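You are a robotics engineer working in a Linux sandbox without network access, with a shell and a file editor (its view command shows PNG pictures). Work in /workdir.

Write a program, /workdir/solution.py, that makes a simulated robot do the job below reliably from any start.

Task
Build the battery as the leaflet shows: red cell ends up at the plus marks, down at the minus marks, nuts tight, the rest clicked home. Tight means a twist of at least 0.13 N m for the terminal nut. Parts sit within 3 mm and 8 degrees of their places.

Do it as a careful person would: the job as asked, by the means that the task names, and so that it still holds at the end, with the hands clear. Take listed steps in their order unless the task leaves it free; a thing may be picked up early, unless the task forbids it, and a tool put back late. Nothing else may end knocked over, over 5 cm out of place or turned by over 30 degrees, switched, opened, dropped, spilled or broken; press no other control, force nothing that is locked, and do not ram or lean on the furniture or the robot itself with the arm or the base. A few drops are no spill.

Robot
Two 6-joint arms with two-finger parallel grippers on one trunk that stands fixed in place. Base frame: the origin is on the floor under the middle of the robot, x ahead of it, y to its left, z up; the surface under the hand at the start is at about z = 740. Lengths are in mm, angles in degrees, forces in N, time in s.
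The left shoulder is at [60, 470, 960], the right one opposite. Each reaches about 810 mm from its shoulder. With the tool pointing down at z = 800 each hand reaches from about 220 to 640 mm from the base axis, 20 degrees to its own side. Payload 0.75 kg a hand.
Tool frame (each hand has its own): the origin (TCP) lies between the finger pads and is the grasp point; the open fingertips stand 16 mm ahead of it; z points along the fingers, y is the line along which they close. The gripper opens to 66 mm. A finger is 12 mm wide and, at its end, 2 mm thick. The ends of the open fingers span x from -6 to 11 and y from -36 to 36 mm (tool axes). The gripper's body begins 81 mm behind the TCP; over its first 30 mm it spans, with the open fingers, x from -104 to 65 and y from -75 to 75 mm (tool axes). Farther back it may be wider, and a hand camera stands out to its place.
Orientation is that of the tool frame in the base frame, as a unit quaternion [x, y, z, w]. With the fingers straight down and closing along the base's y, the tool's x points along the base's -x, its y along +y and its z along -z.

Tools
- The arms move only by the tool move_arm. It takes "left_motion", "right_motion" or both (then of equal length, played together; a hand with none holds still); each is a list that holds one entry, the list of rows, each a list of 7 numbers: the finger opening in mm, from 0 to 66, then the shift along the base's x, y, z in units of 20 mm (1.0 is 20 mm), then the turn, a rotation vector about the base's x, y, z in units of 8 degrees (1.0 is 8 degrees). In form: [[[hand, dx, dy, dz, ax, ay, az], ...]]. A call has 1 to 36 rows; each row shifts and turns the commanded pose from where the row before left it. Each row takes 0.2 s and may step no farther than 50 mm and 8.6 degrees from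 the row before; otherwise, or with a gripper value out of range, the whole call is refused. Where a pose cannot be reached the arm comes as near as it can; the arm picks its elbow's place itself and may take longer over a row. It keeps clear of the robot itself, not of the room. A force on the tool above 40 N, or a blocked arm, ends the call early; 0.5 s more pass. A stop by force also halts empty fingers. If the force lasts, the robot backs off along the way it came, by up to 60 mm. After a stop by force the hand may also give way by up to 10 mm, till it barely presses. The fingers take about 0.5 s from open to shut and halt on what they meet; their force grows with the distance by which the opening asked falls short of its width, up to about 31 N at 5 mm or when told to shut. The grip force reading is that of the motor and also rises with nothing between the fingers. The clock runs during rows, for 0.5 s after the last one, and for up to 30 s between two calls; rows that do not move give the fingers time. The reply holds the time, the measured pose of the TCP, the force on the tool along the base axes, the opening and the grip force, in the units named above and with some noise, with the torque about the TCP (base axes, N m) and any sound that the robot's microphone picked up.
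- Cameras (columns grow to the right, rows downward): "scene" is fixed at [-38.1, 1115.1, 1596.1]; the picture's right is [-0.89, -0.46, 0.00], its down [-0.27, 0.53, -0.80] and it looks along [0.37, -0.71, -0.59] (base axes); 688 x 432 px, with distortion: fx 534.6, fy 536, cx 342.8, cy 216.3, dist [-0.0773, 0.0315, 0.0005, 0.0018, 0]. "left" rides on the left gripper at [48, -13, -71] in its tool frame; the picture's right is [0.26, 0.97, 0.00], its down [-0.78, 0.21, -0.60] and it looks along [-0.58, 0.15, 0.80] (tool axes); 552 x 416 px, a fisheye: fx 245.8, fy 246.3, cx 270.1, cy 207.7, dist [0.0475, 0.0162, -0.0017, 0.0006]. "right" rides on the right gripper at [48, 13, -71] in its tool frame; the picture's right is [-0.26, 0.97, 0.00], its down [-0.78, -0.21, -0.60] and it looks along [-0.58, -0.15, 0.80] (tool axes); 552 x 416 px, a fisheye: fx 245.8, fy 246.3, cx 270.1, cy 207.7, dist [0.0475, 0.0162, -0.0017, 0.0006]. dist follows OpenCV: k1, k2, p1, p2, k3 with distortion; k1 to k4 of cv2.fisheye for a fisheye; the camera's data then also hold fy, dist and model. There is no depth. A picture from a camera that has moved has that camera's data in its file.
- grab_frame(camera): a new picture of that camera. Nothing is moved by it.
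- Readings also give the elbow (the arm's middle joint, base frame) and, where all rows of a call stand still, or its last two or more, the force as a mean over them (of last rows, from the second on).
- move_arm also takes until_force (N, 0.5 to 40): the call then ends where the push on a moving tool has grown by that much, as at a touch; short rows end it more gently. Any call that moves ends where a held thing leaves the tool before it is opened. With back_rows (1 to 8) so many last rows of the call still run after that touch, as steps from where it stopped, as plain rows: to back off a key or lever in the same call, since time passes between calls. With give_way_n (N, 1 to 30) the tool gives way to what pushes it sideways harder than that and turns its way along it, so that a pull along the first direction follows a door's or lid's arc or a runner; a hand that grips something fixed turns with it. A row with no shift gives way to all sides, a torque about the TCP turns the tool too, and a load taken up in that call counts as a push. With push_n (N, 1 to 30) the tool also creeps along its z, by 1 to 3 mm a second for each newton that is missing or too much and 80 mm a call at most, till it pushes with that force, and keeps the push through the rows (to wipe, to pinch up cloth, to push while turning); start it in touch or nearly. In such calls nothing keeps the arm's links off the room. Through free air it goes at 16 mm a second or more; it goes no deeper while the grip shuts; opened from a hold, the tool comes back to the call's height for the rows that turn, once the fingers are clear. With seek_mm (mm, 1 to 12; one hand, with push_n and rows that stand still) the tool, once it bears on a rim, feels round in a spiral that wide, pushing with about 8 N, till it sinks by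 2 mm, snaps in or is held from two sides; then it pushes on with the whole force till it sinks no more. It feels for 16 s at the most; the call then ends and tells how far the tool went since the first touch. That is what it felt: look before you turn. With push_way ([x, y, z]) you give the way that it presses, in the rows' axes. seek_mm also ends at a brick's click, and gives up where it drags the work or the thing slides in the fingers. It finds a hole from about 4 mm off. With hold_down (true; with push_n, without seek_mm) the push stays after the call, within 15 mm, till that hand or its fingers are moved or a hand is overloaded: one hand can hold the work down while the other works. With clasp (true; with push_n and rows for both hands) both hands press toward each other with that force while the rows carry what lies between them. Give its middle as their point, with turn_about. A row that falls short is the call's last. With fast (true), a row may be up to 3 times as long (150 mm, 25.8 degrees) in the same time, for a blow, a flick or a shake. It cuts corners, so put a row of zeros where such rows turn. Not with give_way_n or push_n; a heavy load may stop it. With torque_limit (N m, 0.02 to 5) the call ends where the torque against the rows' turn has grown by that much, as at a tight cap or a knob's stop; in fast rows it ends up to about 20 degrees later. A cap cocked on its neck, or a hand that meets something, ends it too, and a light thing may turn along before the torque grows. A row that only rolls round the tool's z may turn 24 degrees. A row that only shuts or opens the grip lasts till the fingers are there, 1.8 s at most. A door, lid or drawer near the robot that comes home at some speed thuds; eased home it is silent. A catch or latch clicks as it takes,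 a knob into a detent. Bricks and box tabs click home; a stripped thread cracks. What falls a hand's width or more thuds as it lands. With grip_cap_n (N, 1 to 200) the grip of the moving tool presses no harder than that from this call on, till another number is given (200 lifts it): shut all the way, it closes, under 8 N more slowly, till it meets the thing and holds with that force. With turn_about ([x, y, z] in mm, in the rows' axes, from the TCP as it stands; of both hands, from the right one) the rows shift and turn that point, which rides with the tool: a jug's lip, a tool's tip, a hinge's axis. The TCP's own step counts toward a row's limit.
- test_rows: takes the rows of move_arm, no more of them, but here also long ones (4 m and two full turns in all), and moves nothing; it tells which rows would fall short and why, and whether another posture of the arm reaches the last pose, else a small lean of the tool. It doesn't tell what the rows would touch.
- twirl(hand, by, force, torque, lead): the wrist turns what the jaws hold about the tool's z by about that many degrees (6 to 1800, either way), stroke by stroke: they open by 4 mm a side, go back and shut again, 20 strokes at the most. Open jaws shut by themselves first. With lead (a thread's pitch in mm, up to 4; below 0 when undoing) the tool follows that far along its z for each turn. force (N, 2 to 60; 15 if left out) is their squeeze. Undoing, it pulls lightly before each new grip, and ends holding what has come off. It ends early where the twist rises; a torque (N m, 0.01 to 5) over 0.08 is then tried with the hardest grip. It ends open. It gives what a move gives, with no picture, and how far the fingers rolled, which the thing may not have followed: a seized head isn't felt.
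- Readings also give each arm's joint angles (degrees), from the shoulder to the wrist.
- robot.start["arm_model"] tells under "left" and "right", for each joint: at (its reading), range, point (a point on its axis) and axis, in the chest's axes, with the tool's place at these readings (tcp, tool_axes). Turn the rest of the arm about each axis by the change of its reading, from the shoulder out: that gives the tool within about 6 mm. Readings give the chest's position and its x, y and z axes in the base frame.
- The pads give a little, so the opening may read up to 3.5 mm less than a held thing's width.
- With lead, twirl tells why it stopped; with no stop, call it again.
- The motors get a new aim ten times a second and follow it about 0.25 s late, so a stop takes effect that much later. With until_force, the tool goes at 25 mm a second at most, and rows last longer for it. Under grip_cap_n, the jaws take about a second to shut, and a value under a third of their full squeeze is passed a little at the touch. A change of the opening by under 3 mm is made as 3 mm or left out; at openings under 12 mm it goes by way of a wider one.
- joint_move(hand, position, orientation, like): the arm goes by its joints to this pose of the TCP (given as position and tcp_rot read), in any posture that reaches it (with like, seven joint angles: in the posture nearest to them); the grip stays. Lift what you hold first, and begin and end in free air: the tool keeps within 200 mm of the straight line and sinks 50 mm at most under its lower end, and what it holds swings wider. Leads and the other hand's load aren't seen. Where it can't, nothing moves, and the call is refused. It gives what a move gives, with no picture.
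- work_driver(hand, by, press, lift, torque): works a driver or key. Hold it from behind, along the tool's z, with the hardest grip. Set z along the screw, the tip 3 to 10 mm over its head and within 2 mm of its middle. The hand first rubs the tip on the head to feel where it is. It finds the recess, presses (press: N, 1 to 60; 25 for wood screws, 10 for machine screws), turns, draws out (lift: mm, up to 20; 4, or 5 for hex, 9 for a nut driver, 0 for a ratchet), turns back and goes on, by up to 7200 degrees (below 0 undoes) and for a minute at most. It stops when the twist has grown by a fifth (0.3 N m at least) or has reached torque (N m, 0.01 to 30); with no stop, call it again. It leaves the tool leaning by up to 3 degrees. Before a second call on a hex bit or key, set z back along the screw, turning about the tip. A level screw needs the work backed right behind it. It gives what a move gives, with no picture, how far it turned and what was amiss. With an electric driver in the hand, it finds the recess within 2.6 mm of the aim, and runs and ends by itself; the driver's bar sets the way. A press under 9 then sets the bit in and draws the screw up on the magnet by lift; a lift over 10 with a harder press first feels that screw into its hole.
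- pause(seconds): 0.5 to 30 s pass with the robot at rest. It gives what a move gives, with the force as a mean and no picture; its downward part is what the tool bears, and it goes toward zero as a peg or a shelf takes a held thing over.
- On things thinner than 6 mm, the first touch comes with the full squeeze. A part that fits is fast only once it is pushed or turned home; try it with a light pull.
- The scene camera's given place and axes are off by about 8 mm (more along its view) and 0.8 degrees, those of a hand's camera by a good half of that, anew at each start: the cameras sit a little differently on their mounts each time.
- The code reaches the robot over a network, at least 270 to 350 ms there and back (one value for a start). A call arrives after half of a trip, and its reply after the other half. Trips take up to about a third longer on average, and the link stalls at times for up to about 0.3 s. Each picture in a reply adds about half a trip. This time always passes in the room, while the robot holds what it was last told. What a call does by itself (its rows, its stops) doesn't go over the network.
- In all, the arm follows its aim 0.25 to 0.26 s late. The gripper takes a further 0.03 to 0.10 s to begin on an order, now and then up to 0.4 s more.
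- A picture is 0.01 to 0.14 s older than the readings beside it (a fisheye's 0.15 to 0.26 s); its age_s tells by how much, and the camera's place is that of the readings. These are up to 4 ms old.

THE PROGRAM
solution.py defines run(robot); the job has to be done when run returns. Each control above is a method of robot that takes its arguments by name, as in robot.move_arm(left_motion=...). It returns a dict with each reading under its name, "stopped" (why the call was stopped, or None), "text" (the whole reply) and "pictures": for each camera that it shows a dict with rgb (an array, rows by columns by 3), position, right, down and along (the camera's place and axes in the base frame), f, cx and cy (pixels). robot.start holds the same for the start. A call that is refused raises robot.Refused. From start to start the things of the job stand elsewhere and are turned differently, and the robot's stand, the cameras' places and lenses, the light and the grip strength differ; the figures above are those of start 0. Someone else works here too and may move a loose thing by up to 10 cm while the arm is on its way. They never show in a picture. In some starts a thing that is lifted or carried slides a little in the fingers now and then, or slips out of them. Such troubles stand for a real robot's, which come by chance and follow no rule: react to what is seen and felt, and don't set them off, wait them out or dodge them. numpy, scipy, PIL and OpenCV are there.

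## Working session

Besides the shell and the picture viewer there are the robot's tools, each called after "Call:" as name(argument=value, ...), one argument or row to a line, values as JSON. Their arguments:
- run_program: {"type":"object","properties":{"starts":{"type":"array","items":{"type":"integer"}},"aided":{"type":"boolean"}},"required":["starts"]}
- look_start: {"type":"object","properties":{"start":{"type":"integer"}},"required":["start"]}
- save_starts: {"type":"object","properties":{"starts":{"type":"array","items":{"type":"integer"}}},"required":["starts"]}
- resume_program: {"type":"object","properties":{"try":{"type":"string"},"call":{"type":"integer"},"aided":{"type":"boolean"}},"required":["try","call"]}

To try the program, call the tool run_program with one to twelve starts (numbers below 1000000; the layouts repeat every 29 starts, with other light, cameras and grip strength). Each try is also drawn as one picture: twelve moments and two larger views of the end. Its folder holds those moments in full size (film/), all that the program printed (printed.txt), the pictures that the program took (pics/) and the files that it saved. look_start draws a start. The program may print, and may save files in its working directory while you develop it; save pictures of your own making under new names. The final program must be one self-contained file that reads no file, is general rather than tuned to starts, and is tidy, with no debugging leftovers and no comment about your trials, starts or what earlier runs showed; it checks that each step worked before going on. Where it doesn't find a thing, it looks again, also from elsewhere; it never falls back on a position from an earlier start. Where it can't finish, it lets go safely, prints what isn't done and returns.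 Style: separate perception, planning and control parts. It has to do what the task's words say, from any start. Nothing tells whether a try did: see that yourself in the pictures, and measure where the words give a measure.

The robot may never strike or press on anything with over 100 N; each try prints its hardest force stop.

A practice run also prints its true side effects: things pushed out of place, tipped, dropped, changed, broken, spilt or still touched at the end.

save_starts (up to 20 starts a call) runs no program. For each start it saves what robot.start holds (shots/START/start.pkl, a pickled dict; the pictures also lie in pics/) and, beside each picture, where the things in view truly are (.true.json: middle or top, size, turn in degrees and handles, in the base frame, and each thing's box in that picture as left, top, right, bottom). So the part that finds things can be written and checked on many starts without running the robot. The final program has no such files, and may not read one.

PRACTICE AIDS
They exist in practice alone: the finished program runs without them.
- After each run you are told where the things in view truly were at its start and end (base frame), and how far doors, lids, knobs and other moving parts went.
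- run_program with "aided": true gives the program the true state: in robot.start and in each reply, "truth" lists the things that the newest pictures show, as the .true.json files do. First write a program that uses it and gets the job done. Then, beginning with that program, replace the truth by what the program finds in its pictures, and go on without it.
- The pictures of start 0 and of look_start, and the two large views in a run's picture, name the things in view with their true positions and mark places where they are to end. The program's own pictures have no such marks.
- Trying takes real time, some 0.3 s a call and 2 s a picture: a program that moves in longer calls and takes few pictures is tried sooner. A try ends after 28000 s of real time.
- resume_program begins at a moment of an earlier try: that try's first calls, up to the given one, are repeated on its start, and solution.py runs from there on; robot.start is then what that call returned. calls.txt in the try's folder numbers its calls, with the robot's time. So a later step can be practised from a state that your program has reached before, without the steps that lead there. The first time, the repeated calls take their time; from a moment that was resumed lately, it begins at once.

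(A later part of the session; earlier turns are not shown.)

```bash
cd /workdir; cat src/75_fitting.py src/77_screwing.py src/80_job.py
```

```text
# ======================================================================================
# CONTROL 3: fitting a held part into its seat
# ======================================================================================

SEARCH = np.array([(0, 0), (0, 0), (1.2, 0), (-1.2, 0), (0, 1.2), (0, -1.2), (0, 0)])
PUSHES = (9, 15, 20, 25, 30)


class Fitting:
    """Brings the load of one arm into a seat."""

    def __init__(self, hands, seat, stance):
        self.hands, self.scene, self.seat, self.stance = hands, hands.scene, seat, stance
        self.arm, self.housing = hands.arms[stance.side], hands.scene.housing
        self.goal = inverse(self.housing) @ shifted(stance.tool @ self.arm.load.pose, -seat.release * EZ)
        low = seat.kind.corners[np.argmin(seat.kind.corners @ self.goal[2, :3])]
        self.foot = np.array([0, 0, low[2]])
        self.unseen = 0
        self.top = STUD_TOP + 2 if seat.kind is CELL else seat.travel + 10

    def tool_at(self, height, aside=(0, 0)):
        """The tool's pose with the part so high above its seat."""
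        return self.housing @ pose([*aside, height]) @ self.goal @ inverse(self.arm.load.pose)

    def foot_in_hand(self):
        return carry(self.arm.load.pose, self.foot)

    def place(self):
        """Where the part's foot is now, from its seat, along the housing's axes."""
        foot = carry(inverse(self.housing) @ self.arm.tool @ self.arm.load.pose, self.foot)
        return foot - carry(self.goal, self.foot)

    def best_sight(self):
        """A pose near the seat, at the safe height, from which the load hides little of the housing."""
        arm, options = self.arm, []
        above = raised(arm.side, self.tool_at(self.seat.travel + 20), arm.outline)
        view = copy.copy(self.scene.table.glances[-1].view)
        for shift in grid(60, 60 * EX, 60 * EY):
            tool = within_reach(arm.side, shifted(above, shift))
            view.eye = tool @ arm.mount
            view.blinds = placed(finger_solids(arm.width) + placed(arm.load.kind.solids, arm.load.pose), tool)
            count = len(visible_edges(view, self.scene.assembly_shape, self.housing))
            cost = 0.5 * norm(shift) - min(count, 200) + 1.5 * max(TRUNK_FRONT + 90 - tool[0, 3], 0)
            options.append(Stance(cost, arm.side, None, tool, None))
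        return cheapest(options).tool

    def approach(self):
        self.hands.travel(self.arm, self.best_sight())
        view = self.hands.look(self.arm)
        self.hands.feel_load(self.arm, view)
        housing = self.hands.see_housing(self.arm, view)
        if housing is None or norm(gap(housing, self.housing)[0]) > 12:
            raise Trouble("the housing is no longer where it was")
        self.housing = housing
        self.hands.travel(self.arm, self.tool_at(self.top))

    def measure(self):
        """Finds the part and the housing in one picture."""
        view = self.arm.look()
        seen = self.hands.feel_load(self.arm, view)
        fit = fit_pose([(view, self.scene.assembly_shape)], self.housing, [1.5, 1.5, 1, 0.4, 0.4, 0.6],
                       others=self.arm.load_solids())
        trace_fit("aim", HOUSING, fit, view, None, offset_of(fit.pose, self.housing))
        if fit.good(0.45, 25):
            self.housing = fit.pose
        elif fit.expected > 60:
            raise Trouble("the housing is no longer where it was")
        trace("place", self.place())
        swing = angle_between(self.tool_at(0)[:3, 2], self.stance.tool[:3, 2])
        self.unseen = 0 if seen else self.unseen + 1
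        if swing > min(12, self.seat.most_lean + 2) or self.unseen > 2:
            raise Trouble(f"the {self.seat.name} has swung in the fingers")

    def aim(self, height, within, aside=(0, 0)):
        """Lines the part up at a height above its seat."""
        arm = self.arm
        for _ in range(3):
            self.measure()
            target = self.tool_at(height, aside)
            if norm(self.place()[:2] - aside) < within and norm(gap(target, arm.tool)[1]) < 0.5 + within:
                break
            arm.settle(target, within, self.foot_in_hand())
            self.hands.check_load(arm)

    def lower(self, depth, aside=(0, 0), patience=3):
        """Lowers the part stage by stage until it is at a height or stalls; returns its height then.

        It is only pressed if it stalls where it should go on.
        """
        arm, stalls = self.arm, 0
        while stalls < patience and self.place()[2] > depth + 1.5:
            height = self.place()[2]
            goal = max(height - (3 if stalls else 7 if patience > 1 else 12), depth - 1.5)
            arm.follow(arm.line_to(self.tool_at(goal, aside), 5), False, 0, -3.5 * stalls * EZ, self.foot_in_hand())
            self.hands.check_load(arm)
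            trace("lower", goal, self.place(), "F", arm.force)
            stalls = stalls + 1 if self.place()[2] > height - min(0.4 * (height - goal), 4) else 0
            if stalls and self.place()[2] > self.seat.travel - 3 and norm(self.place()[:2]) > 2:
                break
        self.scene.calibration.loosen(1.5)
        return self.place()[2]

    def back_up(self, height):
        self.hands.move(self.arm, self.arm.line_to(self.tool_at(height), 5))

    def insert(self):
        """Gets the part into its seat's mouth and down as far as it goes freely, feeling round if it catches."""
        seat = self.seat
        for aside in SEARCH:
            if self.place()[2] > seat.travel + 20:
                self.aim(self.top, 2.0)
                if self.lower(seat.travel + 7, patience=1) > seat.travel + 12:
                    self.back_up(self.top)
                    continue
            self.aim(seat.travel + 4, 0.8, aside)
            if self.lower(seat.release, aside) < seat.caught:
                return
            self.measure()
            if seat.kind is NUT and norm(self.place()[:2]) + 0.6 * max(self.place()[2] - NUT_START, -1) < 1.4:
                return
            self.back_up(seat.travel + 6)
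        raise Trouble(f"the {seat.name} does not go into its seat")

    def push(self):
        """Pushes the part in ever harder, until it clicks or slides in the fingers."""
        arm, clicks = self.arm, self.hands.rig.clicks
        for force in PUSHES:
            arm.bear(force, self.foot_in_hand(), 3)
            trace("push", force, self.place(), arm.force)
            if self.hands.rig.clicks > clicks or self.place()[2] < -3.5 or arm.adrift:
                break

    def let_go(self):
        self.arm.bear(0, self.foot_in_hand(), 2)
        self.hands.let_go(self.arm, self.arm.load.width + 8)


# ======================================================================================
# CONTROL 4: screwing a nut down
# ======================================================================================

NUT_START, NUT_LEAD, STROKE, MOST_STROKES = 5.0, 0.8, 140.0, 16
NUT_OPENING = 38.0
TIGHT_READING = 0.3  # N m, of which about 0.1 are the wrist's own friction


class Screwing:
    """Turns the nut that a hand has set on its stud, stroke by stroke, until it is tight."""

    def __init__(self, hands, seat, arm, housing):
        self.hands, self.scene, self.seat, self.arm, self.housing = hands, hands.scene, seat, arm, housing
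        self.point = np.array([*arm.load.pose[:2, 3], TIP[2]]) if arm.load else TIP
        self.upright = turn_onto(self.arm.tool[:3, 2], -EZ) @ self.arm.tool[:3, :3] @ turn(-EZ * self.arm.joints[5])
        self.turned = 0.0

    def tool_at(self, roll):
        rot = self.upright @ turn(EZ * roll)
        return pose(carry(self.housing, [*self.seat.pose[:2, 3], STUD_TOP]) - rot @ self.point, rot)

    def pressed_at(self, roll):
        """Joint angles with the hand rolled on, a hair lower than it is."""
        tool = self.tool_at(roll)
        tool[2, 3] = self.arm.tool[2, 3] - 0.5
        return joints_for(self.arm.side, tool, self.arm.joints)

    def path_to(self, roll):
        q, path = self.arm.joints, []
        for between in np.linspace(q[5], roll, int(abs(roll - q[5]) / 8.3) + 2)[1:]:
            q = joints_for(self.arm.side, self.tool_at(between), q)
            path.append(q)
        return path

    def stroke(self, push):
        """Turns the nut; tells whether it began to resist."""
        before = self.arm.joints[5]
        free = self.arm.follow(self.path_to(STROKE), False, 0, -push * EZ, self.point, torque_limit=0.12)
        self.turned += self.arm.joints[5] - before
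        return not free

    def tighten(self, push):
        """Turns on by small steps, pressing the housing onto the table; returns the highest twist read."""
        arm, twists = self.arm, [0.0]
        arm.bear(push, self.point, 2)
        while max(twists) < TIGHT_READING and len(twists) < 14 and sum(twist > 0.2 for twist in twists) < 6:
            arm.follow([self.pressed_at(arm.joints[5] + 5)], False, 3, -push * EZ, self.point)
            twists.append(arm.moment[2] if arm.width > 15 else 0.0)
            trace("twist", arm.joints[5], arm.width, 100 * arm.moment[2], arm.force, carry(arm.tool, self.point)[2] - TABLE)
        arm.bear(0, self.point, 2)
        return max(twists)

    def regrip(self):
        """Opens, turns back, finds the nut and the housing again and shuts."""
        arm = self.arm
        self.hands.let_go(arm, NUT_OPENING)
        if arm.adrift:
            arm.sync()
        self.point = np.array([2.5, 0, TIP[2]])
        self.hands.move(arm, self.path_to(-STROKE))
        view = arm.look()
        nut = shifted(self.seat.pose, max(NUT_START - self.turned / 360 * NUT_LEAD, 0) * EZ)
        shape = functools.partial(self.scene.assembly_shape, also=[(NUT, nut)])
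        stud = carry(self.housing, self.seat.pose[:3, 3])
        for swings in ([0], range(-45, 6, 3)):
            frames = [turned_about(self.housing, turn(EZ * swing), stud) for swing in swings]
            start = scan(view, shape, frames, grid(2, 6 * EX, 6 * EY))[1]
            fit = fit_pose([(view, shape)], start, [3, 3, 1, 0.4, 0.4, 2], reaches=(6, 3, 2))
            trace_fit("regrip", HOUSING, fit, view, None, offset_of(fit.pose, self.housing))
            if fit.good(0.5, 25):
                self.housing = fit.pose
                break
        arm.settle(self.tool_at(-STROKE), 1.0, self.point, 0 * EZ)
        if not 15 < arm.grip(0) < 22:
            raise Trouble("the nut is not on its stud")

    def screw(self):
        push = 9
        if not self.arm.load:
            self.regrip()
        for _ in range(MOST_STROKES):
            resists = self.stroke(4 if self.arm.load else 0)
            trace("stroke", resists, self.turned, carry(self.arm.tool, self.point) - carry(self.tool_at(0), self.point), self.arm.force, 100 * self.arm.moment[2])
            self.regrip()
            if resists:
                if self.tighten(push) > (TIGHT_READING if push < 12 else TIGHT_READING - 0.05):
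                    return
                push = 14
                self.regrip()
        raise Trouble("the nut does not get tight")

    def run(self):
        try:
            self.screw()
        finally:
            self.hands.let_go(self.arm, NUT_OPENING)
            self.scene.calibration.put_housing(self.housing, 4)


# ======================================================================================
# CONTROL 5: the job, step by step
# ======================================================================================

MOVE_COST = 2.0
MOST_TRIES = 7


class Job:
    def __init__(self, robot):
        self.hands = Hands(robot)
        self.scene, self.arms = self.hands.scene, self.hands.arms
        self.surveys = 0
        self.set_in, self.fastened = False, False

    def build(self):
        self.insist(self.get_ready)
        self.insist(self.place_housing)
        checkpoint("placed")
        for seat in SEATS:
            self.set_in, self.fastened = False, False
            self.insist(self.complete, seat)
            self.scene.fitted.append(seat)
            checkpoint(seat.name)

    def insist(self, step, *arguments):
        """Tries a step until it works, each time with the hands up and a true picture of the table."""
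        for _ in range(MOST_TRIES):
            try:
                for arm in self.arms.values():
                    self.hands.check_load(arm)
                    self.hands.rise(arm)
                    if arm.load:
                        self.hands.feel_load(arm, arm.look())
                if self.surveys and not self.hands.table_known:
                    self.survey()
                return step(*arguments)
            except (Trouble, ValueError) as trouble:
                print(f"Once more: {trouble}.")
                trace_trouble(trouble)
        raise Trouble("a step failed again and again")

    def stand_back(self):
        """Puts down what the hands hold and takes them clear."""
        for arm in sorted(self.arms.values(), key=lambda arm: arm.parked):
            for last_try in (False, False, True):
                with contextlib.suppress(Trouble, ValueError):
                    self.hands.rise(arm)
                    if arm.load and not last_try:
                        self.set_aside(arm)
                    self.hands.park(arm)

    # ---- finding things

    def get_ready(self):
        for arm in (self.arms["right"], self.arms["left"]):
            self.hands.park(arm)
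            if not any(arm.find_camera() for _ in range(3)):
                print(f"The {arm.side} fingers do not show clearly; the camera's given place is used.")
        self.survey()
        self.calibrate(3)
        checkpoint("ready")

    def survey(self):
        """Maps the table anew, each time from other angles, and makes sure of the housing."""
        hands, twist = self.hands, (0, 70, -70)[self.surveys % 3]
        self.surveys += 1
        self.scene.table, self.scene.laid = Table(), []
        for arm in self.arms.values():
            hands.survey(arm, twist)
        if not hands.housing_known or not hands.calibrate(hands.nearest_arm(self.scene.housing[:3, 3]), 2):
            self.find_housing()
        hands.table_known = True

    def calibrate(self, count):
        for arm in sorted(self.arms.values(), key=lambda arm: arm.parked):
            self.hands.calibrate(arm, count)

    def find_housing(self):
        hands = self.hands
        for _, spot in self.scene.table.candidates(HOUSING)[:4]:
            arm = hands.nearest_arm(spot)
            view = hands.look_at(arm, spot, distance=220)
            fit = find_part(view, HOUSING, spot, 45)
            trace_fit("look", HOUSING, fit, view)
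            if fit.good(0.5, 60):
                self.scene.calibration.put_housing(fit.pose)
                hands.learn_from(arm, fit)
                hands.housing_known = True
                return
        raise Trouble("the housing was not found")

    def spots_of(self, kind):
        """The places where parts of a kind seem to lie loose, with their votes."""
        housing = footprint(self.scene.housing, 5)
        return [(votes, at) for votes, at in self.scene.table.candidates(kind) if housing.distance(at[None])[0] > 0]

    def loose_parts(self):
        """The likeliest places of the parts that are still to be fitted."""
        parts = []
        for kind in LOOSE_KINDS:
            wanted = sum(seat.kind is kind for seat in SEATS if seat not in self.scene.fitted)
            parts += [(kind, at) for votes, at in self.spots_of(kind)[:wanted + 1] if votes > 1.5]
        return parts

    # ---- step 1: the housing goes where both arms can work on it

    def place_housing(self):
        hands, scene = self.hands, self.scene
        for arm in self.arms.values():
            if arm.load and arm.load.kind is HOUSING:
                scene.calibration.put_housing(self.set_aside(arm), 5)
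                scene.laid.pop()
            elif arm.load:
                self.set_aside(arm)
        hands.housing_known = True
        loose = self.loose_parts()
        sides = {kind: "left" if at[1] > 0 else "right" for kind, at in reversed(loose) if kind is not CELL}
        room = Room(scene.table, scene.laid_solids(), scene.assembly_solids())
        plan = FloorPlan(room, [(at, kind.radius + 22) for kind, at in loose if kind is not BOARD])
        sites = building_sites(plan, loose, sides)
        trace("here", reach_cost(scene.housing, sides), "sites", len(sites), [(round(c, 1), f[:2, 3], round(heading(f[:3, 0])), [k.name for k, _ in w]) for c, f, w in sites[:3]])
        if sites and sites[0][0] + MOVE_COST < reach_cost(scene.housing, sides):
            _, site, in_way = sites[0]
            for kind, at in in_way:
                self.clear_away(kind, at, site)
            self.move_housing(site)

    def move_housing(self, site):
        hands, scene = self.hands, self.scene
        room = Room(scene.table, scene.laid_solids(), scene.assembly_solids(), hands.failed)
        stance = plan_pick(HOUSING, scene.housing, room, lambda side, hold: best_stance(side, hold, [site], room, (11,)).cost)
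        trace("stance", stance.cost, stance.side, stance.tool)
        if stance.cost == math.inf:
            scene.calibration.put_housing(hands.pull(HOUSING, scene.housing, room))
            hands.table_known = False
            raise Trouble("the housing had to be pulled nearer")
        arm, hands.housing_known = self.arms[stance.side], False
        hands.take(HOUSING, Fit(scene.housing, VIEW_SPREAD), stance)
        scene.calibration.put_housing(hands.put_down(arm, site @ inverse(arm.load.pose)), 5)
        hands.housing_known = True
        self.calibrate(2)

    def clear_away(self, kind, spot, site):
        arm = self.pick(kind, spot, lambda side, hold: put_down_cost(kind, hold))
        if arm:
            self.set_aside(arm, avoid=[footprint(site, 30)])

    # ---- getting a part into the right hand

    def pick(self, kind, spot, onward):
        """Takes the part that lies at a spot; returns the arm that has it, or None."""
        hands = self.hands
        for _ in range(4):
            fit = hands.locate(kind, spot)
            if fit is None:
                self.scene.table.forget(kind, spot, 0)
                return None
            frame = levelled(kind, fit)
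            hands.forget(kind, frame, blobs=False)
            room = hands.room(placed(kind.solids, frame))
            stance = plan_pick(kind, frame, room, onward)
            trace("pick", stance.cost, stance.side, stance.opening, stance.tool[:3, 2] if stance.side else "")
            if stance.cost < math.inf:
                hands.take(kind, fit, stance)
                return self.arms[stance.side]
            if not kind.is_long:
                return None
            spot = carry(hands.pull(kind, frame, room), kind.middle)
        return None

    def set_aside(self, arm, next_holds=(), avoid=()):
        """Puts the load on a free spot."""
        kind, room = arm.load.kind, self.hands.room()
        plan = FloorPlan(room, avoid=[footprint(self.scene.housing, 25), *avoid])
        stance = plan_put_down(arm.side, kind, arm.hold, room, plan, next_holds)
        trace("aside", stance.cost, stance.tool)
        if stance.cost == math.inf:
            raise Trouble(f"there is no room to put the {kind.name} down")
        self.scene.laid.append((kind, self.hands.put_down(arm, stance.tool)))
        return self.scene.laid[-1][1]

    def fetch(self, kind, ways):
        spots = [carry(frame, kind.middle) for other, frame in reversed(self.scene.laid) if other is kind]
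        for spot in spots + [at for _, at in self.spots_of(kind)[:6]]:
            arm = self.pick(kind, spot, ways.cost)
            if arm:
                return arm
        self.hands.table_known = False
        raise Trouble(f"no {kind.name} was found")

    def bring(self, seat):
        """Gets a part into a hand that can fit it; returns that hand's stance at the seat."""
        for _ in range(5):
            ways = Ways(seat, self.scene.housing, self.hands.room())
            arm = next((arm for arm in self.arms.values() if arm.load), None) or self.fetch(seat.kind, ways)
            direct = ways.direct(arm.side, arm.hold)
            if direct.cost < PASS_COST:
                return direct
            passing = ways.passing(arm.side, arm.hold)
            aside = PUT_DOWN_COST + put_down_cost(seat.kind, arm.hold)
            trace("ways", direct.cost, passing.cost, aside)
            if direct.cost < min(passing.cost, aside):
                return direct
            if passing.cost < aside:
                self.hands.pass_over(arm, passing)
            else:
                self.set_aside(arm, ways.next_holds(arm.side))
        raise Trouble(f"the {seat.name} cannot be brought to its seat")

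    # ---- the other steps: a part goes into its seat

    def complete(self, seat):
        """Fits a part, or goes on where the last try ended, and checks that it sits right."""
        arm = self.fit(seat) if not self.set_in else self.hands.nearest_arm(carry(self.scene.housing, seat.pose[:3, 3]))
        height = self.hands.inspect(arm, seat)
        if height is None and not self.fastened:
            self.set_in, self.hands.table_known = False, False
            raise Trouble(f"the {seat.name} is not in its seat")
        if seat.kind is NUT and not self.fastened:
            self.screw_again(seat)
        elif not self.fastened and (seat.clicks or height > SEATED):
            self.press(seat, height)

    def fit(self, seat):
        """Brings a part, sets it in and, while it is still in the hand, fastens it."""
        fitting, rig = Fitting(self.hands, seat, self.bring(seat)), self.hands.rig
        fitting.approach()
        clicks = rig.clicks
        fitting.insert()
        self.set_in = True
        if seat.kind is NUT:
            Screwing(self.hands, seat, fitting.arm, fitting.housing).run()
            self.fastened = True
        else:
            try:
                if seat.clicks and rig.clicks == clicks:
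                    fitting.push()
            finally:
                self.fastened = seat.clicks and rig.clicks > clicks
                fitting.let_go()
        self.hands.rise(fitting.arm)
        return fitting.arm

    def screw_again(self, seat):
        hands = self.hands
        stance = cheapest(ends[0] for ends in Ways(seat, self.scene.housing, hands.room()).ends.values())
        if stance.cost == math.inf:
            raise Trouble("the nut is out of reach")
        arm = self.arms[stance.side]
        hands.travel(arm, shifted(stance.tool, HOVER * EZ), NUT_OPENING)
        housing = hands.see_housing(arm, arm.look())
        Screwing(hands, seat, arm, self.scene.housing if housing is None else housing).run()
        self.fastened = True
        hands.rise(arm)

    def press(self, seat, height):
        """Presses a part home with the shut fingertips."""
        clicks = self.hands.rig.clicks
        arm = self.hands.press(seat, height, PUSHES[1:] + (35,) if seat.clicks else PUSHES[:1])
        self.fastened = self.hands.rig.clicks > clicks
        if not self.fastened:
            height = self.hands.inspect(arm, seat)
            if height is None or height > (1.0 if seat.clicks else SEATED):
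                raise Trouble(f"the {seat.name} does not go home")


def run(robot):
    job = Job(robot)
    try:
        job.build()
    except Trouble as trouble:
        print(f"Giving up: {trouble}.")
    job.stand_back()
    left = [seat.name for seat in SEATS if seat not in job.scene.fitted]
    print("Not done: " + ", ".join(left) + "." if left else "The battery is built.")
```

```bash
cd /workdir; cat src/48_scene.py src/45_survey.py src/40_calibration.py; cat dev/tr.py dev/lib.py dev/ed.py dev/ins.sh
```

```text
# ======================================================================================
# PERCEPTION 6: exact poses of parts on the table, in the hand and in the housing
# ======================================================================================

VIEW_SPREAD = np.diag([1.5, 1.5, 1.5, 0.7, 0.7, 0.7])**2
LENIENCE = 0.28


def find_part(view, kind, spot, reach=16.0):
    """The best fit of a part around a spot of the table, however it rests."""
    step = 2.0 + kind.radius / 60
    shifts = grid(step, reach * EX, reach * EY)
    fits = []
    for rest, _ in kind.rests:
        period = 1 if kind.is_round and abs(rest[2, 2]) > 0.5 else 360
        period = 180 if period == 360 and len(kind.twins) == 2 and abs(rest[2, 2]) > 0.5 else period
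        frames = [flat_pose([*spot[:2], TABLE + lift], yaw) @ rest for lift in ((0, 12) if kind.tilts else (0,))
                  for yaw in np.arange(0, period, min(12, 350 / kind.radius))]
        starts = [scan(view, kind.shape, frames, shifts)[1]]
        if kind.tilts:
            middle = carry(starts[0], kind.middle)
            frames = [turned_about(starts[0], turn(bearing(way) * tilt), middle)
                      for way in range(0, 360, 45) for tilt in (10, 20)]
            starts.append(scan(view, kind.shape, frames, grid(2, 4 * EX, 4 * EY, 4 * EZ))[1])
        for start in starts:
            tilt = 10 if kind.tilts else 2.5
            spread = spread_about(start, carry(start, kind.middle), (10, 10, 8), (tilt, tilt, 10))
            fits.append(fit_pose([(view, kind.shape)], start, spread, reaches=(8, 5, 3, 2)))
    return best_fit(fits)


def refit(view, kind, fit):
    """Takes one more view of a part that is thought to lie still."""
    start = scan(view, kind.shape, [fit.pose], grid(1.5, 6 * EX, 6 * EY))[1]
    return fit_pose([(view, kind.shape)], start, fit.covariance + VIEW_SPREAD, fit.pose)


def levelled(kind, fit):
    """The pose set straight if the part seems to rest on a level surface, and on the table if near that."""
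    frame, middle = fit.pose, carry(fit.pose, kind.middle)
    up = max((sign * axis for axis in frame[:3, :3].T for sign in (-1, 1)), key=lambda axis: axis[2])
    if kind.is_round and abs(frame[2, 2]) < 0.1:
        return turned_about(frame, turn_onto(frame[:3, 2], frame[:3, 2] * [1, 1, 0]), middle)
    return turned_about(frame, turn_onto(up, EZ), middle) if angle_between(up, EZ) < 5 else frame


def fit_in_hand(view, tool, load):
    """The pose of a held part in the tool's frame. Between the pads it can only slide and swing."""
    shape, expect = load.kind.shape, tool @ load.pose
    spread = spread_about(load.pose, TIP, (1.5, 0.3, 1.5), (1.0, 2.0, 0.8))
    fit = fit_pose([(view, shape)], expect, spread, lenience=LENIENCE)
    shifts = grid(1.2, 11 * tool[:3, 0], 11 * tool[:3, 2])
    for enough, reach in ((0.88, 32), (0.55, 92)):
        if fit.merit < enough:
            starts = sorted((scan(view, shape, [tool @ turned_about(load.pose, turn(EY * swing), TIP)], shifts)
                             for swing in range(-reach, reach + 1, 4)), key=lambda start: -start[0])
            spread = spread_about(load.pose, TIP, (5, 0.4, 5), (1.5, reach / 2, 1.0))
            slid = best_fit(fit_pose([(view, shape)], start, spread, expect, lenience=LENIENCE) for _, start in starts[:4])
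            fit = slid if slid.good(0.7) and slid.merit > fit.merit + 0.06 else fit
    fit.pose = inverse(tool) @ fit.pose
    return fit


def fit_offered(view, kind, frame, tool):
    """The pose of a part that the other hand holds out in front of this tool."""
    start = scan(view, kind.shape, [frame], grid(1.2, 10 * tool[:3, 0], 10 * tool[:3, 1]))[1]
    return fit_pose([(view, kind.shape)], start, [3, 3, 3, 1.2, 1.2, 1.2], frame, lenience=LENIENCE)


class Scene:
    """What is known: the table, the motors' offsets, the housing's pose and the parts in it."""

    def __init__(self):
        self.table, self.calibration = Table(), Calibration()
        self.fitted, self.laid = [], []

    @property
    def housing(self):
        return self.calibration.housing

    def bodies(self):
        return [(HOUSING, pose())] + [(seat.kind, seat.pose) for seat in self.fitted]

    def assembly_solids(self):
        return [solid for kind, frame in self.bodies() for solid in placed(kind.solids, self.housing @ frame)]

    def laid_solids(self):
        return [solid for kind, frame in self.laid for solid in placed(kind.solids, frame)]

    def assembly_shape(self, eye, also=()):
        bodies = self.bodies() + list(also)
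        solids = [placed(kind.solids, frame) for kind, frame in bodies]
        edges = Edges()
        for index, (kind, frame) in enumerate(bodies):
            others = itertools.chain(*solids[:index], *solids[index + 1:])
            edges += kind.shape(carry(inverse(frame), eye)).moved(frame).unhidden(eye, others, 0.7)
        return edges

    def fit_housing(self, view, reach=0.0, swing=0.0, others=()):
        """Fits the housing with the parts in it, within so many mm and degrees of where it was."""
        start = self.housing
        if reach:
            frames = [start @ flat_pose((0, 0, 0), yaw) for yaw in np.arange(-swing, swing + 1, 4)]
            start = scan(view, self.assembly_shape, frames, grid(2.5, reach * EX, reach * EY), others)[1]
        shift, spin = np.sqrt(self.calibration.doubt(view.side)) + [2.0, 0.7]
        spread = [shift + 3, shift + 3, shift, spin, spin, spin + 3]
        return fit_pose([(view, self.assembly_shape)], start, spread, reaches=(8, 5, 3, 2), others=others)

    def fit_in_seat(self, view, seat, housing):
        """Fits a part in its seat or on its way into it."""
        frame = housing @ seat.pose
        others = [solid.moved(housing @ at) for kind, at in self.bodies() for solid in kind.solids]
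        start = scan(view, seat.kind.shape, [frame], np.outer(np.arange(0, seat.travel + 2, 1.5), EZ), others)[1]
        fits = [fit_pose([(view, seat.kind.shape)], at, [0.5, 0.5, 4, 1.5, 1.5, 1], others=others) for at in (frame, start)]
        return fits[1] if fits[1].merit > fits[0].merit + 0.1 else fits[0]


# ======================================================================================
# PERCEPTION 5: what lies where on the table, and where there is room
# ======================================================================================

TABLE_X, TABLE_Y = (185.0, 800.0), (-640.0, 680.0)
TALLEST = 105
# Nothing of a colour stands higher than this above the table
COLOUR_HEIGHTS = {"teal": 76, "red": 76, "green": 46, "yellow": 38, "blue": 33, "orange": 26, "white": 16, "mat": 0}
Blob = collections.namedtuple("Blob", "colour pixel size on_mat whole")


class Glance:
    """What is kept of a picture: its coloured blobs and, for each pixel, how high the thing there can be."""

    def __init__(self, view, known=()):
        masks = {colour: (likeness(view.hsv, colour) > 0.5).astype(np.uint8) for colour in [*COLOUR_HEIGHTS, "slate"]}
        heights = np.full(view.rgb.shape[:2], TALLEST, np.uint8)
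        for colour, height in COLOUR_HEIGHTS.items():
            heights[masks[colour] > 0] = height
        self.heights = cv2.dilate(cv2.medianBlur(heights, 5), np.ones((3, 3), np.uint8))
        hidden = cv2.morphologyEx((view.hsv[2] < 0.24).astype(np.uint8), cv2.MORPH_OPEN, np.ones((13, 13), np.uint8))
        self.blobs = [blob for colour, mask in masks.items() if colour not in ("white", "mat")
                      for blob in self.find_blobs(colour, mask, masks["mat"], hidden)]
        if self.blobs and known:
            floor = view.on_level([blob.pixel for blob in self.blobs], TABLE)
            behind = np.any([solid.hides(view.eye[:3, 3], floor, 4) for solid in known], 0)
            self.blobs = list(itertools.compress(self.blobs, ~behind))
        self.view = view.without_picture()

    @staticmethod
    def find_blobs(colour, mask, mat, hidden):
        if colour == "slate":
            mask = cv2.morphologyEx(mask, cv2.MORPH_OPEN, np.ones((2, 2), np.uint8))
        joined = cv2.morphologyEx(mask, cv2.MORPH_CLOSE, np.ones((5, 5) if colour == "slate" else (3, 3), np.uint8))
        count, labels, stats, middles = cv2.connectedComponentsWithStats(joined)
        for label in range(1, count):
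            x, y, w, h, size = stats[label]
            if size >= 14:
                window = np.s_[max(y - 6, 0):y + h + 6, max(x - 6, 0):x + w + 6]
                blob = (labels[window] == label).astype(np.uint8)
                rim = cv2.dilate(blob, np.ones((11, 11), np.uint8)) > blob
                cut = min(x, y) < 2 or x + w > mask.shape[1] - 2 or y + h > mask.shape[0] - 2
                yield Blob(colour, middles[label], size, mat[window][rim].mean() > 0.1,
                           not cut and hidden[window][rim].mean() < 0.06)

    def shows_free(self, points):
        pixels = self.view.project(points)
        columns, rows = np.clip(np.round(pixels).astype(int), 0, self.view.size - 1).T
        return self.view.inside(pixels) & (points[:, 2] - TABLE > self.heights[rows, columns])

    def spots(self, mark):
        """Each blob that suits a mark, with its place and the uncertainty of that."""
        for blob in self.blobs:
            if blob.colour == mark.colour:
                at = self.view.on_level([blob.pixel], TABLE + mark.height)[0]
                ray = at - self.view.eye[:3, 3]
                area = blob.size * (norm(ray) / self.view.focal[0])**2
                if (TABLE_X[0] < at[0] < TABLE_X[1] and TABLE_Y[0] < at[1] < TABLE_Y[1] and -ray[2] > 0.45 * norm(ray)
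                        and mark.least * (1 if blob.whole else 0.4) < area < mark.most):
                    yield blob, at, (4 + 0.02 * norm(ray)**2 / -ray[2] + 0.1 * math.sqrt(area)) * (2 - blob.whole)


class Table:
    """All glances at the table so far."""

    def __init__(self):
        self.glances = []

    def free(self, points):
        """Which points some picture shows to be in free air."""
        free = points[:, 2] - TABLE > TALLEST
        for glance in reversed(self.glances):
            if free.all():
                break
            free[~free] = glance.shows_free(points[~free])
        return free

    def candidates(self, kind):
        """Places where such a part seems to lie, with how well the pictures agree on each, best first."""
        found = []
        for rank, mark in enumerate(kind.marks):
            spots = sorted(((spread, index, blob, at) for index, glance in enumerate(self.glances)
                            for blob, at, spread in glance.spots(mark)), key=lambda spot: spot[0])
            while spots:
                near = [norm(at - spots[0][3]) < spots[0][0] + spread for spread, _, _, at in spots]
                group = list(itertools.compress(spots, near))
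                spots = [spot for spot, taken in zip(spots, near) if not taken]
                at = np.average([spot[3] for spot in group], 0, [spot[0]**-2 for spot in group])
                seen = {spot[1] for spot in group}
                against = [index for index, glance in enumerate(self.glances)
                           if index not in seen and glance.shows_free(at[None] - mark.height * 0.4 * EZ)[0]]
                votes = min(len(seen), 3) + any(spot[2].on_mat for spot in group) - 1.5 * rank
                found.append((votes - min(len(against), 3), at))
        return sorted(found, key=lambda candidate: -candidate[0])

    def forget(self, kind, at, radius):
        for glance, mark in itertools.product(self.glances, kind.marks):
            gone = [id(blob) for blob, place, spread in glance.spots(mark) if norm((place - at)[:2]) < radius + spread]
            glance.blobs = [blob for blob in glance.blobs if id(blob) not in gone]


# ======================================================================================
# PERCEPTION 4: the motors' offsets, found from sightings of the housing
# ======================================================================================

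OFFSET_SPREAD = np.array([0.7, 0.7, 0.7, 2.5, 2.5, 2.5])
MODEL_SPREAD = np.array([0.8, 0.8, 0.8, 0.4, 0.4, 0.3])


class Calibration:
    """Kalman filter for both arms' joint offsets and for the housing's x, y and heading on the table."""

    def __init__(self):
        self.state = np.zeros(15)
        self.covariance = np.diag(np.r_[OFFSET_SPREAD, OFFSET_SPREAD, 0, 0, 0]**2)

    @staticmethod
    def part(side):
        return slice(0, 6) if side == "left" else slice(6, 12)

    def offsets(self, side):
        return self.state[self.part(side)].copy()

    def doubt(self, side):
        """Rough variances of the hand's place and turn."""
        variances = self.covariance.diagonal()[self.part(side)]
        return np.array([60 * variances[1:3].sum(), variances[3:5].mean()])

    @property
    def housing(self):
        return flat_pose([*self.state[12:14], TABLE], self.state[14])

    def put_housing(self, frame, spread=100.0):
        self.state[12:] = [*frame[:2, 3], heading(frame[:3, 0])]
        self.covariance[12:], self.covariance[:, 12:] = 0, 0
        self.loosen(spread)

    def loosen(self, spread):
        self.covariance[12:, 12:] += np.eye(3) * spread**2

    def update(self, side, motors, seen, covariance):
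        """Takes in the housing's pose in the tool frame, seen at these motor readings."""
        def miss(state):
            frame = inverse(flat_pose([*state[12:14], TABLE], state[14]))
            frame = frame @ forward(side, motors + state[self.part(side)]) @ seen
            return np.r_[frame[:3, 3], turn_vector(frame[:3, :3])]

        noise, state = 3 * covariance + np.diag(MODEL_SPREAD**2), self.state
        for _ in range(3):
            now = miss(state)
            slopes = np.column_stack([(miss(state + 0.01 * axis) - now) / 0.01 for axis in np.eye(15)])
            gain = self.covariance @ slopes.T @ np.linalg.inv(slopes @ self.covariance @ slopes.T + noise)
            state = self.state - gain @ (now + slopes @ (self.state - state))
        self.state, self.covariance = state, self.covariance - gain @ slopes @ self.covariance


"""development logging around the real program"""
from lib import *
import lib, copyreg, os, traceback
def extra(o):
    return [l for l in o['text'].split('\n') if not l.startswith(('left_','right_','chest','t:','left joints','right joints'))]
class Spy:
    def __init__(s,robot,n=0):
        s.r=robot; s.start=robot.start; s.Refused=robot.Refused; s.n=n; s.truth=robot.start.get('truth'); s.t=0
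    def watch(s,truth):
        last=s.__dict__.setdefault('last',{}); job=G.get('job')
        if not job: return
        tips=[a.tool[:3,3] for a in job.arms.values()]
        for t in truth:
            c=np.array(t['centre']); old=last.setdefault(t['name'],[])
            if s.n>1 and old and min(norm(c-o) for o in old)>6 and min(norm(c-p) for p in tips)>90 and norm((c-job.scene.housing[:3,3])[:2])>(0 if 'hous' in t['name'] else 90) and s.__dict__.get('seen_'+t['name'],0)>=(8 if t['name']=='battery cell' else 2 if ('nut' in t['name'] or 'disc' in t['name']) else 1):
                print('** #%d moved'%s.n,t['name'],c,t['yaw'],t['tilt'])
            if not old or min(norm(c-o) for o in old)>6: old.append(c); s.__dict__['seen_'+t['name']]=len(old)
    def __getattr__(s,name):
        if name.startswith('__'): raise AttributeError(name)
        f=getattr(s.r,name)
        def g(**k):
            o=f(**k); s.n+=1
            if o.get('truth'): s.truth=o['truth']; s.watch(o['truth'])
            if name=='grab_frame': s.last_pic=o['pictures']
            else:
                s.t=o.get('t',s.t)
                if extra(o) or o['stopped']: print('   #%d'%s.n,name,o.get('t'),[e[:110] for e in extra(o)] or o['stopped'])
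            return o
        return g
G=dict(spy=None,shots=[])
NAMES=dict(housing='battery housing',cell='battery cell',spacer='cell spacer',disc='copper contact disc',nut='terminal nut',cover='battery cover',board='balance board',fuse='blade fuse',cap='socket cap')
def fmt(a):
    if isinstance(a,np.ndarray): return '['+' '.join('%.1f'%x for x in a.ravel())+']'
    if isinstance(a,(float,np.floating)): return '%.1f'%a
    return str(a)
def trace(*a): print('  #%d'%G['spy'].n,*map(fmt,a))
def true_of(kind,frame):
    T=[t for t in G['spy'].truth or [] if NAMES[kind.name] in t['name']]
    if not T: return ''
    m=carry(frame,kind.middle); t=min(T,key=lambda t:norm(m-t['centre']))
    return 'err '+fmt(m-t['centre'])+' tilt %.0f/%s'%(angle_between(frame[:3,2],EZ),t['tilt'])+('' if kind.is_round else ' yaw %.1f'%wrap(heading(frame[:3,0])-t['yaw'],180))
def trace_fit(tag,kind,fit,view,arm=None,more=''):
    F=fit.pose if arm is None else arm.tool@fit.pose
    trace(tag,kind.name,'s%d'%(len(G['shots'])-1),'sup %.2f'%fit.support,fit.found,carry(F,kind.middle),true_of(kind,F),more)
    G['shots'][-1].setdefault('fits',[]).append((tag,kind.name,F,fit.support))
lib.trace=trace; lib.trace_fit=trace_fit
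_look=Arm.look
def look(arm,*a,**k):
    v=_look(arm,*a,**k); r=G['spy']; p=dict(r.last_pic[arm.side]); p['rgb']=cv2.imencode('.jpg',p['rgb'],[1,97,cv2.IMWRITE_JPEG_SAMPLING_FACTOR,cv2.IMWRITE_JPEG_SAMPLING_FACTOR_444])[1]
    G['shots'].append(dict(tag='',side=arm.side,pic=p,tool=arm.tool,mount=arm.mount,mat=arm.mat,width=arm.width,motors=arm.motors,truth=r.truth,n=r.n,
        load=arm.load and (arm.load.kind.name,arm.load.pose),fitted=[SEATS.index(s) for s in G['job'].scene.fitted],H=G['job'].scene.housing)); return v
Arm.look=look
KINDS={k.name:k for k in (HOUSING,)+LOOSE_KINDS}
def _kind(n): return KINDS[n]
def _seat(i): return SEATS[i]
def _none(): return None
copyreg.pickle(Kind,lambda k:(_kind,(k.name,))); copyreg.pickle(Seat,lambda s:(_seat,(SEATS.index(s),))); copyreg.pickle(Spy,lambda s:(_none,()))
def checkpoint(tag=''):
    job=G['job']; rig=job.hands.rig; reply=rig.reply; rig.reply={'text':''}
    import gzip
    with gzip.open('state_%d.pkl.gz'%G['spy'].n,'wb',1) as f: pickle.dump(job,f)
    rig.reply=reply; print('== checkpoint',G['spy'].n,tag,'t=%.0f'%G['spy'].t,'real %.0f'%(time.time()-G['t0']))
lib.checkpoint=checkpoint
def trace_trouble(t):
    tb=traceback.extract_tb(t.__traceback__); print('!! #%d'%G['spy'].n,type(t).__name__,t,'|',' '.join('%s:%d'%(f.name,f.lineno) for f in tb[1:]))
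lib.trace_trouble=trace_trouble
def whole(robot,run=None,n=0):
    job=begin(robot,run,n)
    try:
        try:
            if run is None: job.build()
            else:
                if not job.scene.fitted: job.insist(job.place_housing); checkpoint('placed')
                for seat in SEATS[len(job.scene.fitted):]:
                    job.set_in=job.fastened=False; job.insist(job.complete,seat); job.scene.fitted.append(seat); checkpoint(seat.name)
        except Trouble as t: print('!! giving up',t)
        job.stand_back(); print('RESULT',len(job.scene.fitted),'clicks',job.hands.rig.clicks,'cpu %.0f'%time.process_time())
    except Exception: traceback.print_exc(file=sys.stdout); print('RESULT crash')
    finally: finish()
def load_state(run,n):
    import gzip
    return pickle.load(gzip.open(_g.glob(f'/workdir/runs/{run}*/state_{n}.pkl.gz')[0]))
import glob as _g
def begin(robot,run=None,n=0):
    sys.stdout=open('log.txt','w',buffering=1); G['spy']=spy=Spy(robot,n); G['t0']=time.time()
    if run is None: job=Job(spy)
    else:
        job=load_state(run,n); job.hands.rig.robot=spy
    G['job']=job; return job
def finish():
    pickle.dump(G.get('moves'),open('moves.pkl','wb')); pickle.dump(G['shots'],open('shots.pkl','wb')); print('calls',G['spy'].n,'t',G['spy'].t,'real %.0f'%(time.time()-G['t0']))
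def state(*names):
    G['spy'].grab_frame(camera='scene')
    for t in G['spy'].truth:
        if any(n in t['name'] for n in names): print('   truth',t['name'],t['centre'],t['yaw'],t['tilt'],t['foot_top_z'])
def overlay(run,pick,cols=4,scale=2.5,size=90):
    S=shots(run,pick); ims=[]
    for i,s in zip(pick,S):
        v=s['view']; sets=[]; c=v.size/2; sc=Scene(); sc.fitted=[SEATS[k] for k in s['fitted']]
        for tag,name,F,sup in s.get('fits',[]):
            k=KINDS[name]; shape=sc.assembly_shape if name=='housing' else k.shape
            others=placed(KINDS[s['load'][0]].solids,s['tool']@s['load'][1]) if s['load'] and name=='housing' else ()
            e=visible_edges(v,shape,F,others); sets.append((v.project(carry(F,e.points)),(255,0,255) if name!='housing' else (0,0,255)))
            if name!='housing' or len(sets)==1: c=v.project(carry(F,k.middle))
        c=np.clip(c,size,np.maximum(v.size-size,size))
        ims.append(label(draw(v,sets,scale,(c[0]-size,c[1]-size,c[0]+size,c[1]+size)),'%d %s'%(i,[(f[0],f[1],round(f[3],2)) for f in s.get('fits',[])])))
    sheet(ims,cols)
_follow=Arm.follow
def follow(arm,path,free=True,*a,**k):
    q0=arm.joints; m0=arm.motors; c0=joints_for(arm.side,arm.aim,m0); d=_follow(arm,path,free,*a,**k)
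    G.setdefault('moves',[]).append(dict(side=arm.side,free=free,done=d,n=G['spy'].n,before=m0,c0=c0,path=np.array(path[-6:])-arm.offsets,cmd=joints_for(arm.side,arm.aim,arm.motors),after=arm.motors,bias=arm.bias,strain=arm.strain,load=arm.load and arm.load.kind.name,F=arm.force))
    if G.get('verbose'):
        T=forward(arm.side,path[-1]); s,w=gap(T,arm.tool)
        trace('     mv',arm.side[0],'free' if free else 'cont',len(path),'by',gap(forward(arm.side,q0),T)[0],'res',s,w,'dq',(arm.joints-path[-1])*10,'F',arm.force,'span %.0f'%norm(wrist_of(arm.side,T)))
    return d
Arm.follow=follow
"""all of src/ in one namespace, for development"""
import glob as _g, pickle, json, time, sys
for _f in sorted(_g.glob('/workdir/src/*.py')):
    exec(compile(open(_f).read(),_f,'exec'))
np.set_printoptions(precision=2,suppress=True,linewidth=170)
def read_pose(o,h): return pose(o[h+'_position'],Rotation.from_quat(o[h+'_tcp_rot']).as_matrix())
def pic_pose(p):
    u,_,v=np.linalg.svd(np.column_stack([p['right'],p['down'],p['along']])); return pose(p['position'],u@v)
def draw(view,sets,scale=2,crop=None,gamma=.8):
    im=(255*np.clip(view.rgb/255,0,1)**gamma).astype(np.uint8)
    im=cv2.resize(im,None,fx=scale,fy=scale,interpolation=cv2.INTER_CUBIC)
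    for uv,col in sets:
        for u in uv:
            if np.isfinite(u).all() and abs(u).max()<5000: cv2.circle(im,tuple(int(round(x)) for x in ((u+.5)*scale-.5)*8),9,col,-1,cv2.LINE_AA,3)
    if crop is not None:
        x0,y0,x1,y1=[int(c*scale) for c in crop]; im=im[max(y0,0):y1,max(x0,0):x1]
    return im
def sheet(ims,cols=2,out='/workdir/tmp/a.png'):
    h=max(i.shape[0] for i in ims); w=max(i.shape[1] for i in ims)
    W=np.zeros((h*((len(ims)+cols-1)//cols),w*min(cols,len(ims)),3),np.uint8)
    for k,i in enumerate(ims): W[k//cols*h:k//cols*h+i.shape[0],k%cols*w:k%cols*w+i.shape[1]]=i
    cv2.imwrite(out,W[...,::-1])
PAL=[(220,0,0),(0,150,0),(0,0,230),(200,140,0),(170,0,200),(0,160,170),(90,90,90)]
def plot(series,w=320,h=300,title='',bold=None):
    """series: list of (x,y)"""
    im=np.full((h,w,3),255,np.uint8)
    X=np.concatenate([s[0] for s in series]); Y=np.concatenate([s[1] for s in series])
    x0,x1,y0,y1=np.nanmin(X),np.nanmax(X)+1e-6,np.nanmin(Y),np.nanmax(Y)+1e-6
    f=lambda x,y:(int(35+(x-x0)/(x1-x0)*(w-45)),int(h-20-(y-y0)/(y1-y0)*(h-40)))
    def ticks(a,b):
        st=min([s for s in (.1,.2,.5,1,2,5,10,20,50,100,200,500) if (b-a)/s<8] or [1000]); return np.arange(np.ceil(a/st)*st,b,st)
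    for t in ticks(x0,x1): cv2.line(im,f(t,y0),f(t,y1),(220,220,220)); cv2.putText(im,'%g'%round(t,2),(f(t,y0)[0]-8,h-5),0,.38,(0,0,0))
    for t in ticks(y0,y1): cv2.line(im,f(x0,t),f(x1,t),(220,220,220)); cv2.putText(im,'%g'%round(t,2),(2,f(x0,t)[1]+4),0,.38,(0,0,0))
    for k,(x,y) in enumerate(series):
        P=[f(a,b) for a,b in zip(x,y) if np.isfinite(a+b)]
        cv2.polylines(im,[np.array(P)],False,PAL[k%7],2 if k==bold else 1,cv2.LINE_AA)
        for p in P: cv2.circle(im,p,2 if k==bold else 1,PAL[k%7],-1)
    cv2.putText(im,title,(40,12),0,.45,(0,0,0)); return im
def shots(run,pick=None):
    S=pickle.load(open(sorted(_g.glob(f'/workdir/runs/{run}*/shots.pkl'))[0],'rb'))
    if pick is not None: S=[S[i] for i in pick]
    for s in S:
        if s['pic']['rgb'].ndim<3: s['pic']['rgb']=cv2.imdecode(s['pic']['rgb'],1)
        s['view']=View(s['pic'],s['tool']@s['mount'],s['mat'] if s['mat'] is not None else MAT_COLOUR,placed(finger_solids(s['width']),s['tool']),s['side'],s['motors'])
    return S
def label(im,t):
    im=im.copy(); cv2.putText(im,str(t),(4,14),0,.5,(255,0,255),1,cv2.LINE_AA); return im
def gallery(run,pick,cols=3,scale=1.1,crop=None):
    S=shots(run); I=[i for i,s in enumerate(S) if (i in pick if not isinstance(pick,str) else any(p in s['tag'] for p in pick.split('|')))]
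    sheet([label(draw(S[i]['view'],[],scale,crop,1),'%d %s'%(i,S[i]['tag'])) for i in I],cols)
def sub(f,a,b,n=1):
    import glob
    f=glob.glob('/workdir/src/'+f+'*')[0] if not f.startswith('/') else f
    s=open(f).read(); assert s.count(a)>=1,(f,a); assert n!=1 or s.count(a)==1,('many',f,a); open(f,'w').write(s.replace(a,b))
def fn(f,name,new):
    """replace a function or method (by its def line) with new text"""
    import glob,re
    f=glob.glob('/workdir/src/'+f+'*')[0]; L=open(f).read().split('\n')
    i=[k for k,l in enumerate(L) if re.match(r'\s*(def|class) %s\b'%name,l)]; assert len(i)==1,(name,i); i=i[0]
    ind=len(L[i])-len(L[i].lstrip()); j=i+1
    while j<len(L) and (not L[j].strip() or len(L[j])-len(L[j].lstrip())>ind): j+=1
    while not L[j-1].strip(): j-=1
    open(f,'w').write('\n'.join(L[:i]+new.strip('\n').split('\n')+L[j:]))
#!/bin/bash
# compact insertion log: ins.sh FILE FROM-PATTERN [lines]
awk "/$2/{p=1} p" $1 | grep "place \|lower\|push\|heard\|!!\|held\|seated\|==" | head -${3:-120} | sed -E 's/ +#([0-9]+) held [a-z]+ s[0-9]+ sup ([0-9.]+) .*tilt ([0-9]+\/[0-9]+).*/H\1 t\3/; s/ +#([0-9]+) held [a-z]+ s[0-9]+ sup ([0-9.]+) .*/H\1/; s/ +#[0-9]+ place / /; s/ +#[0-9]+ lower [-0-9.]+ (\[[^]]*\]) F \[[^ ]* [^ ]* ([^]]*)\]/L\1\2/; s/ +#[0-9]+ //' | tr '\n' ' ' | cut -c1-${4:-3500}; echo
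```

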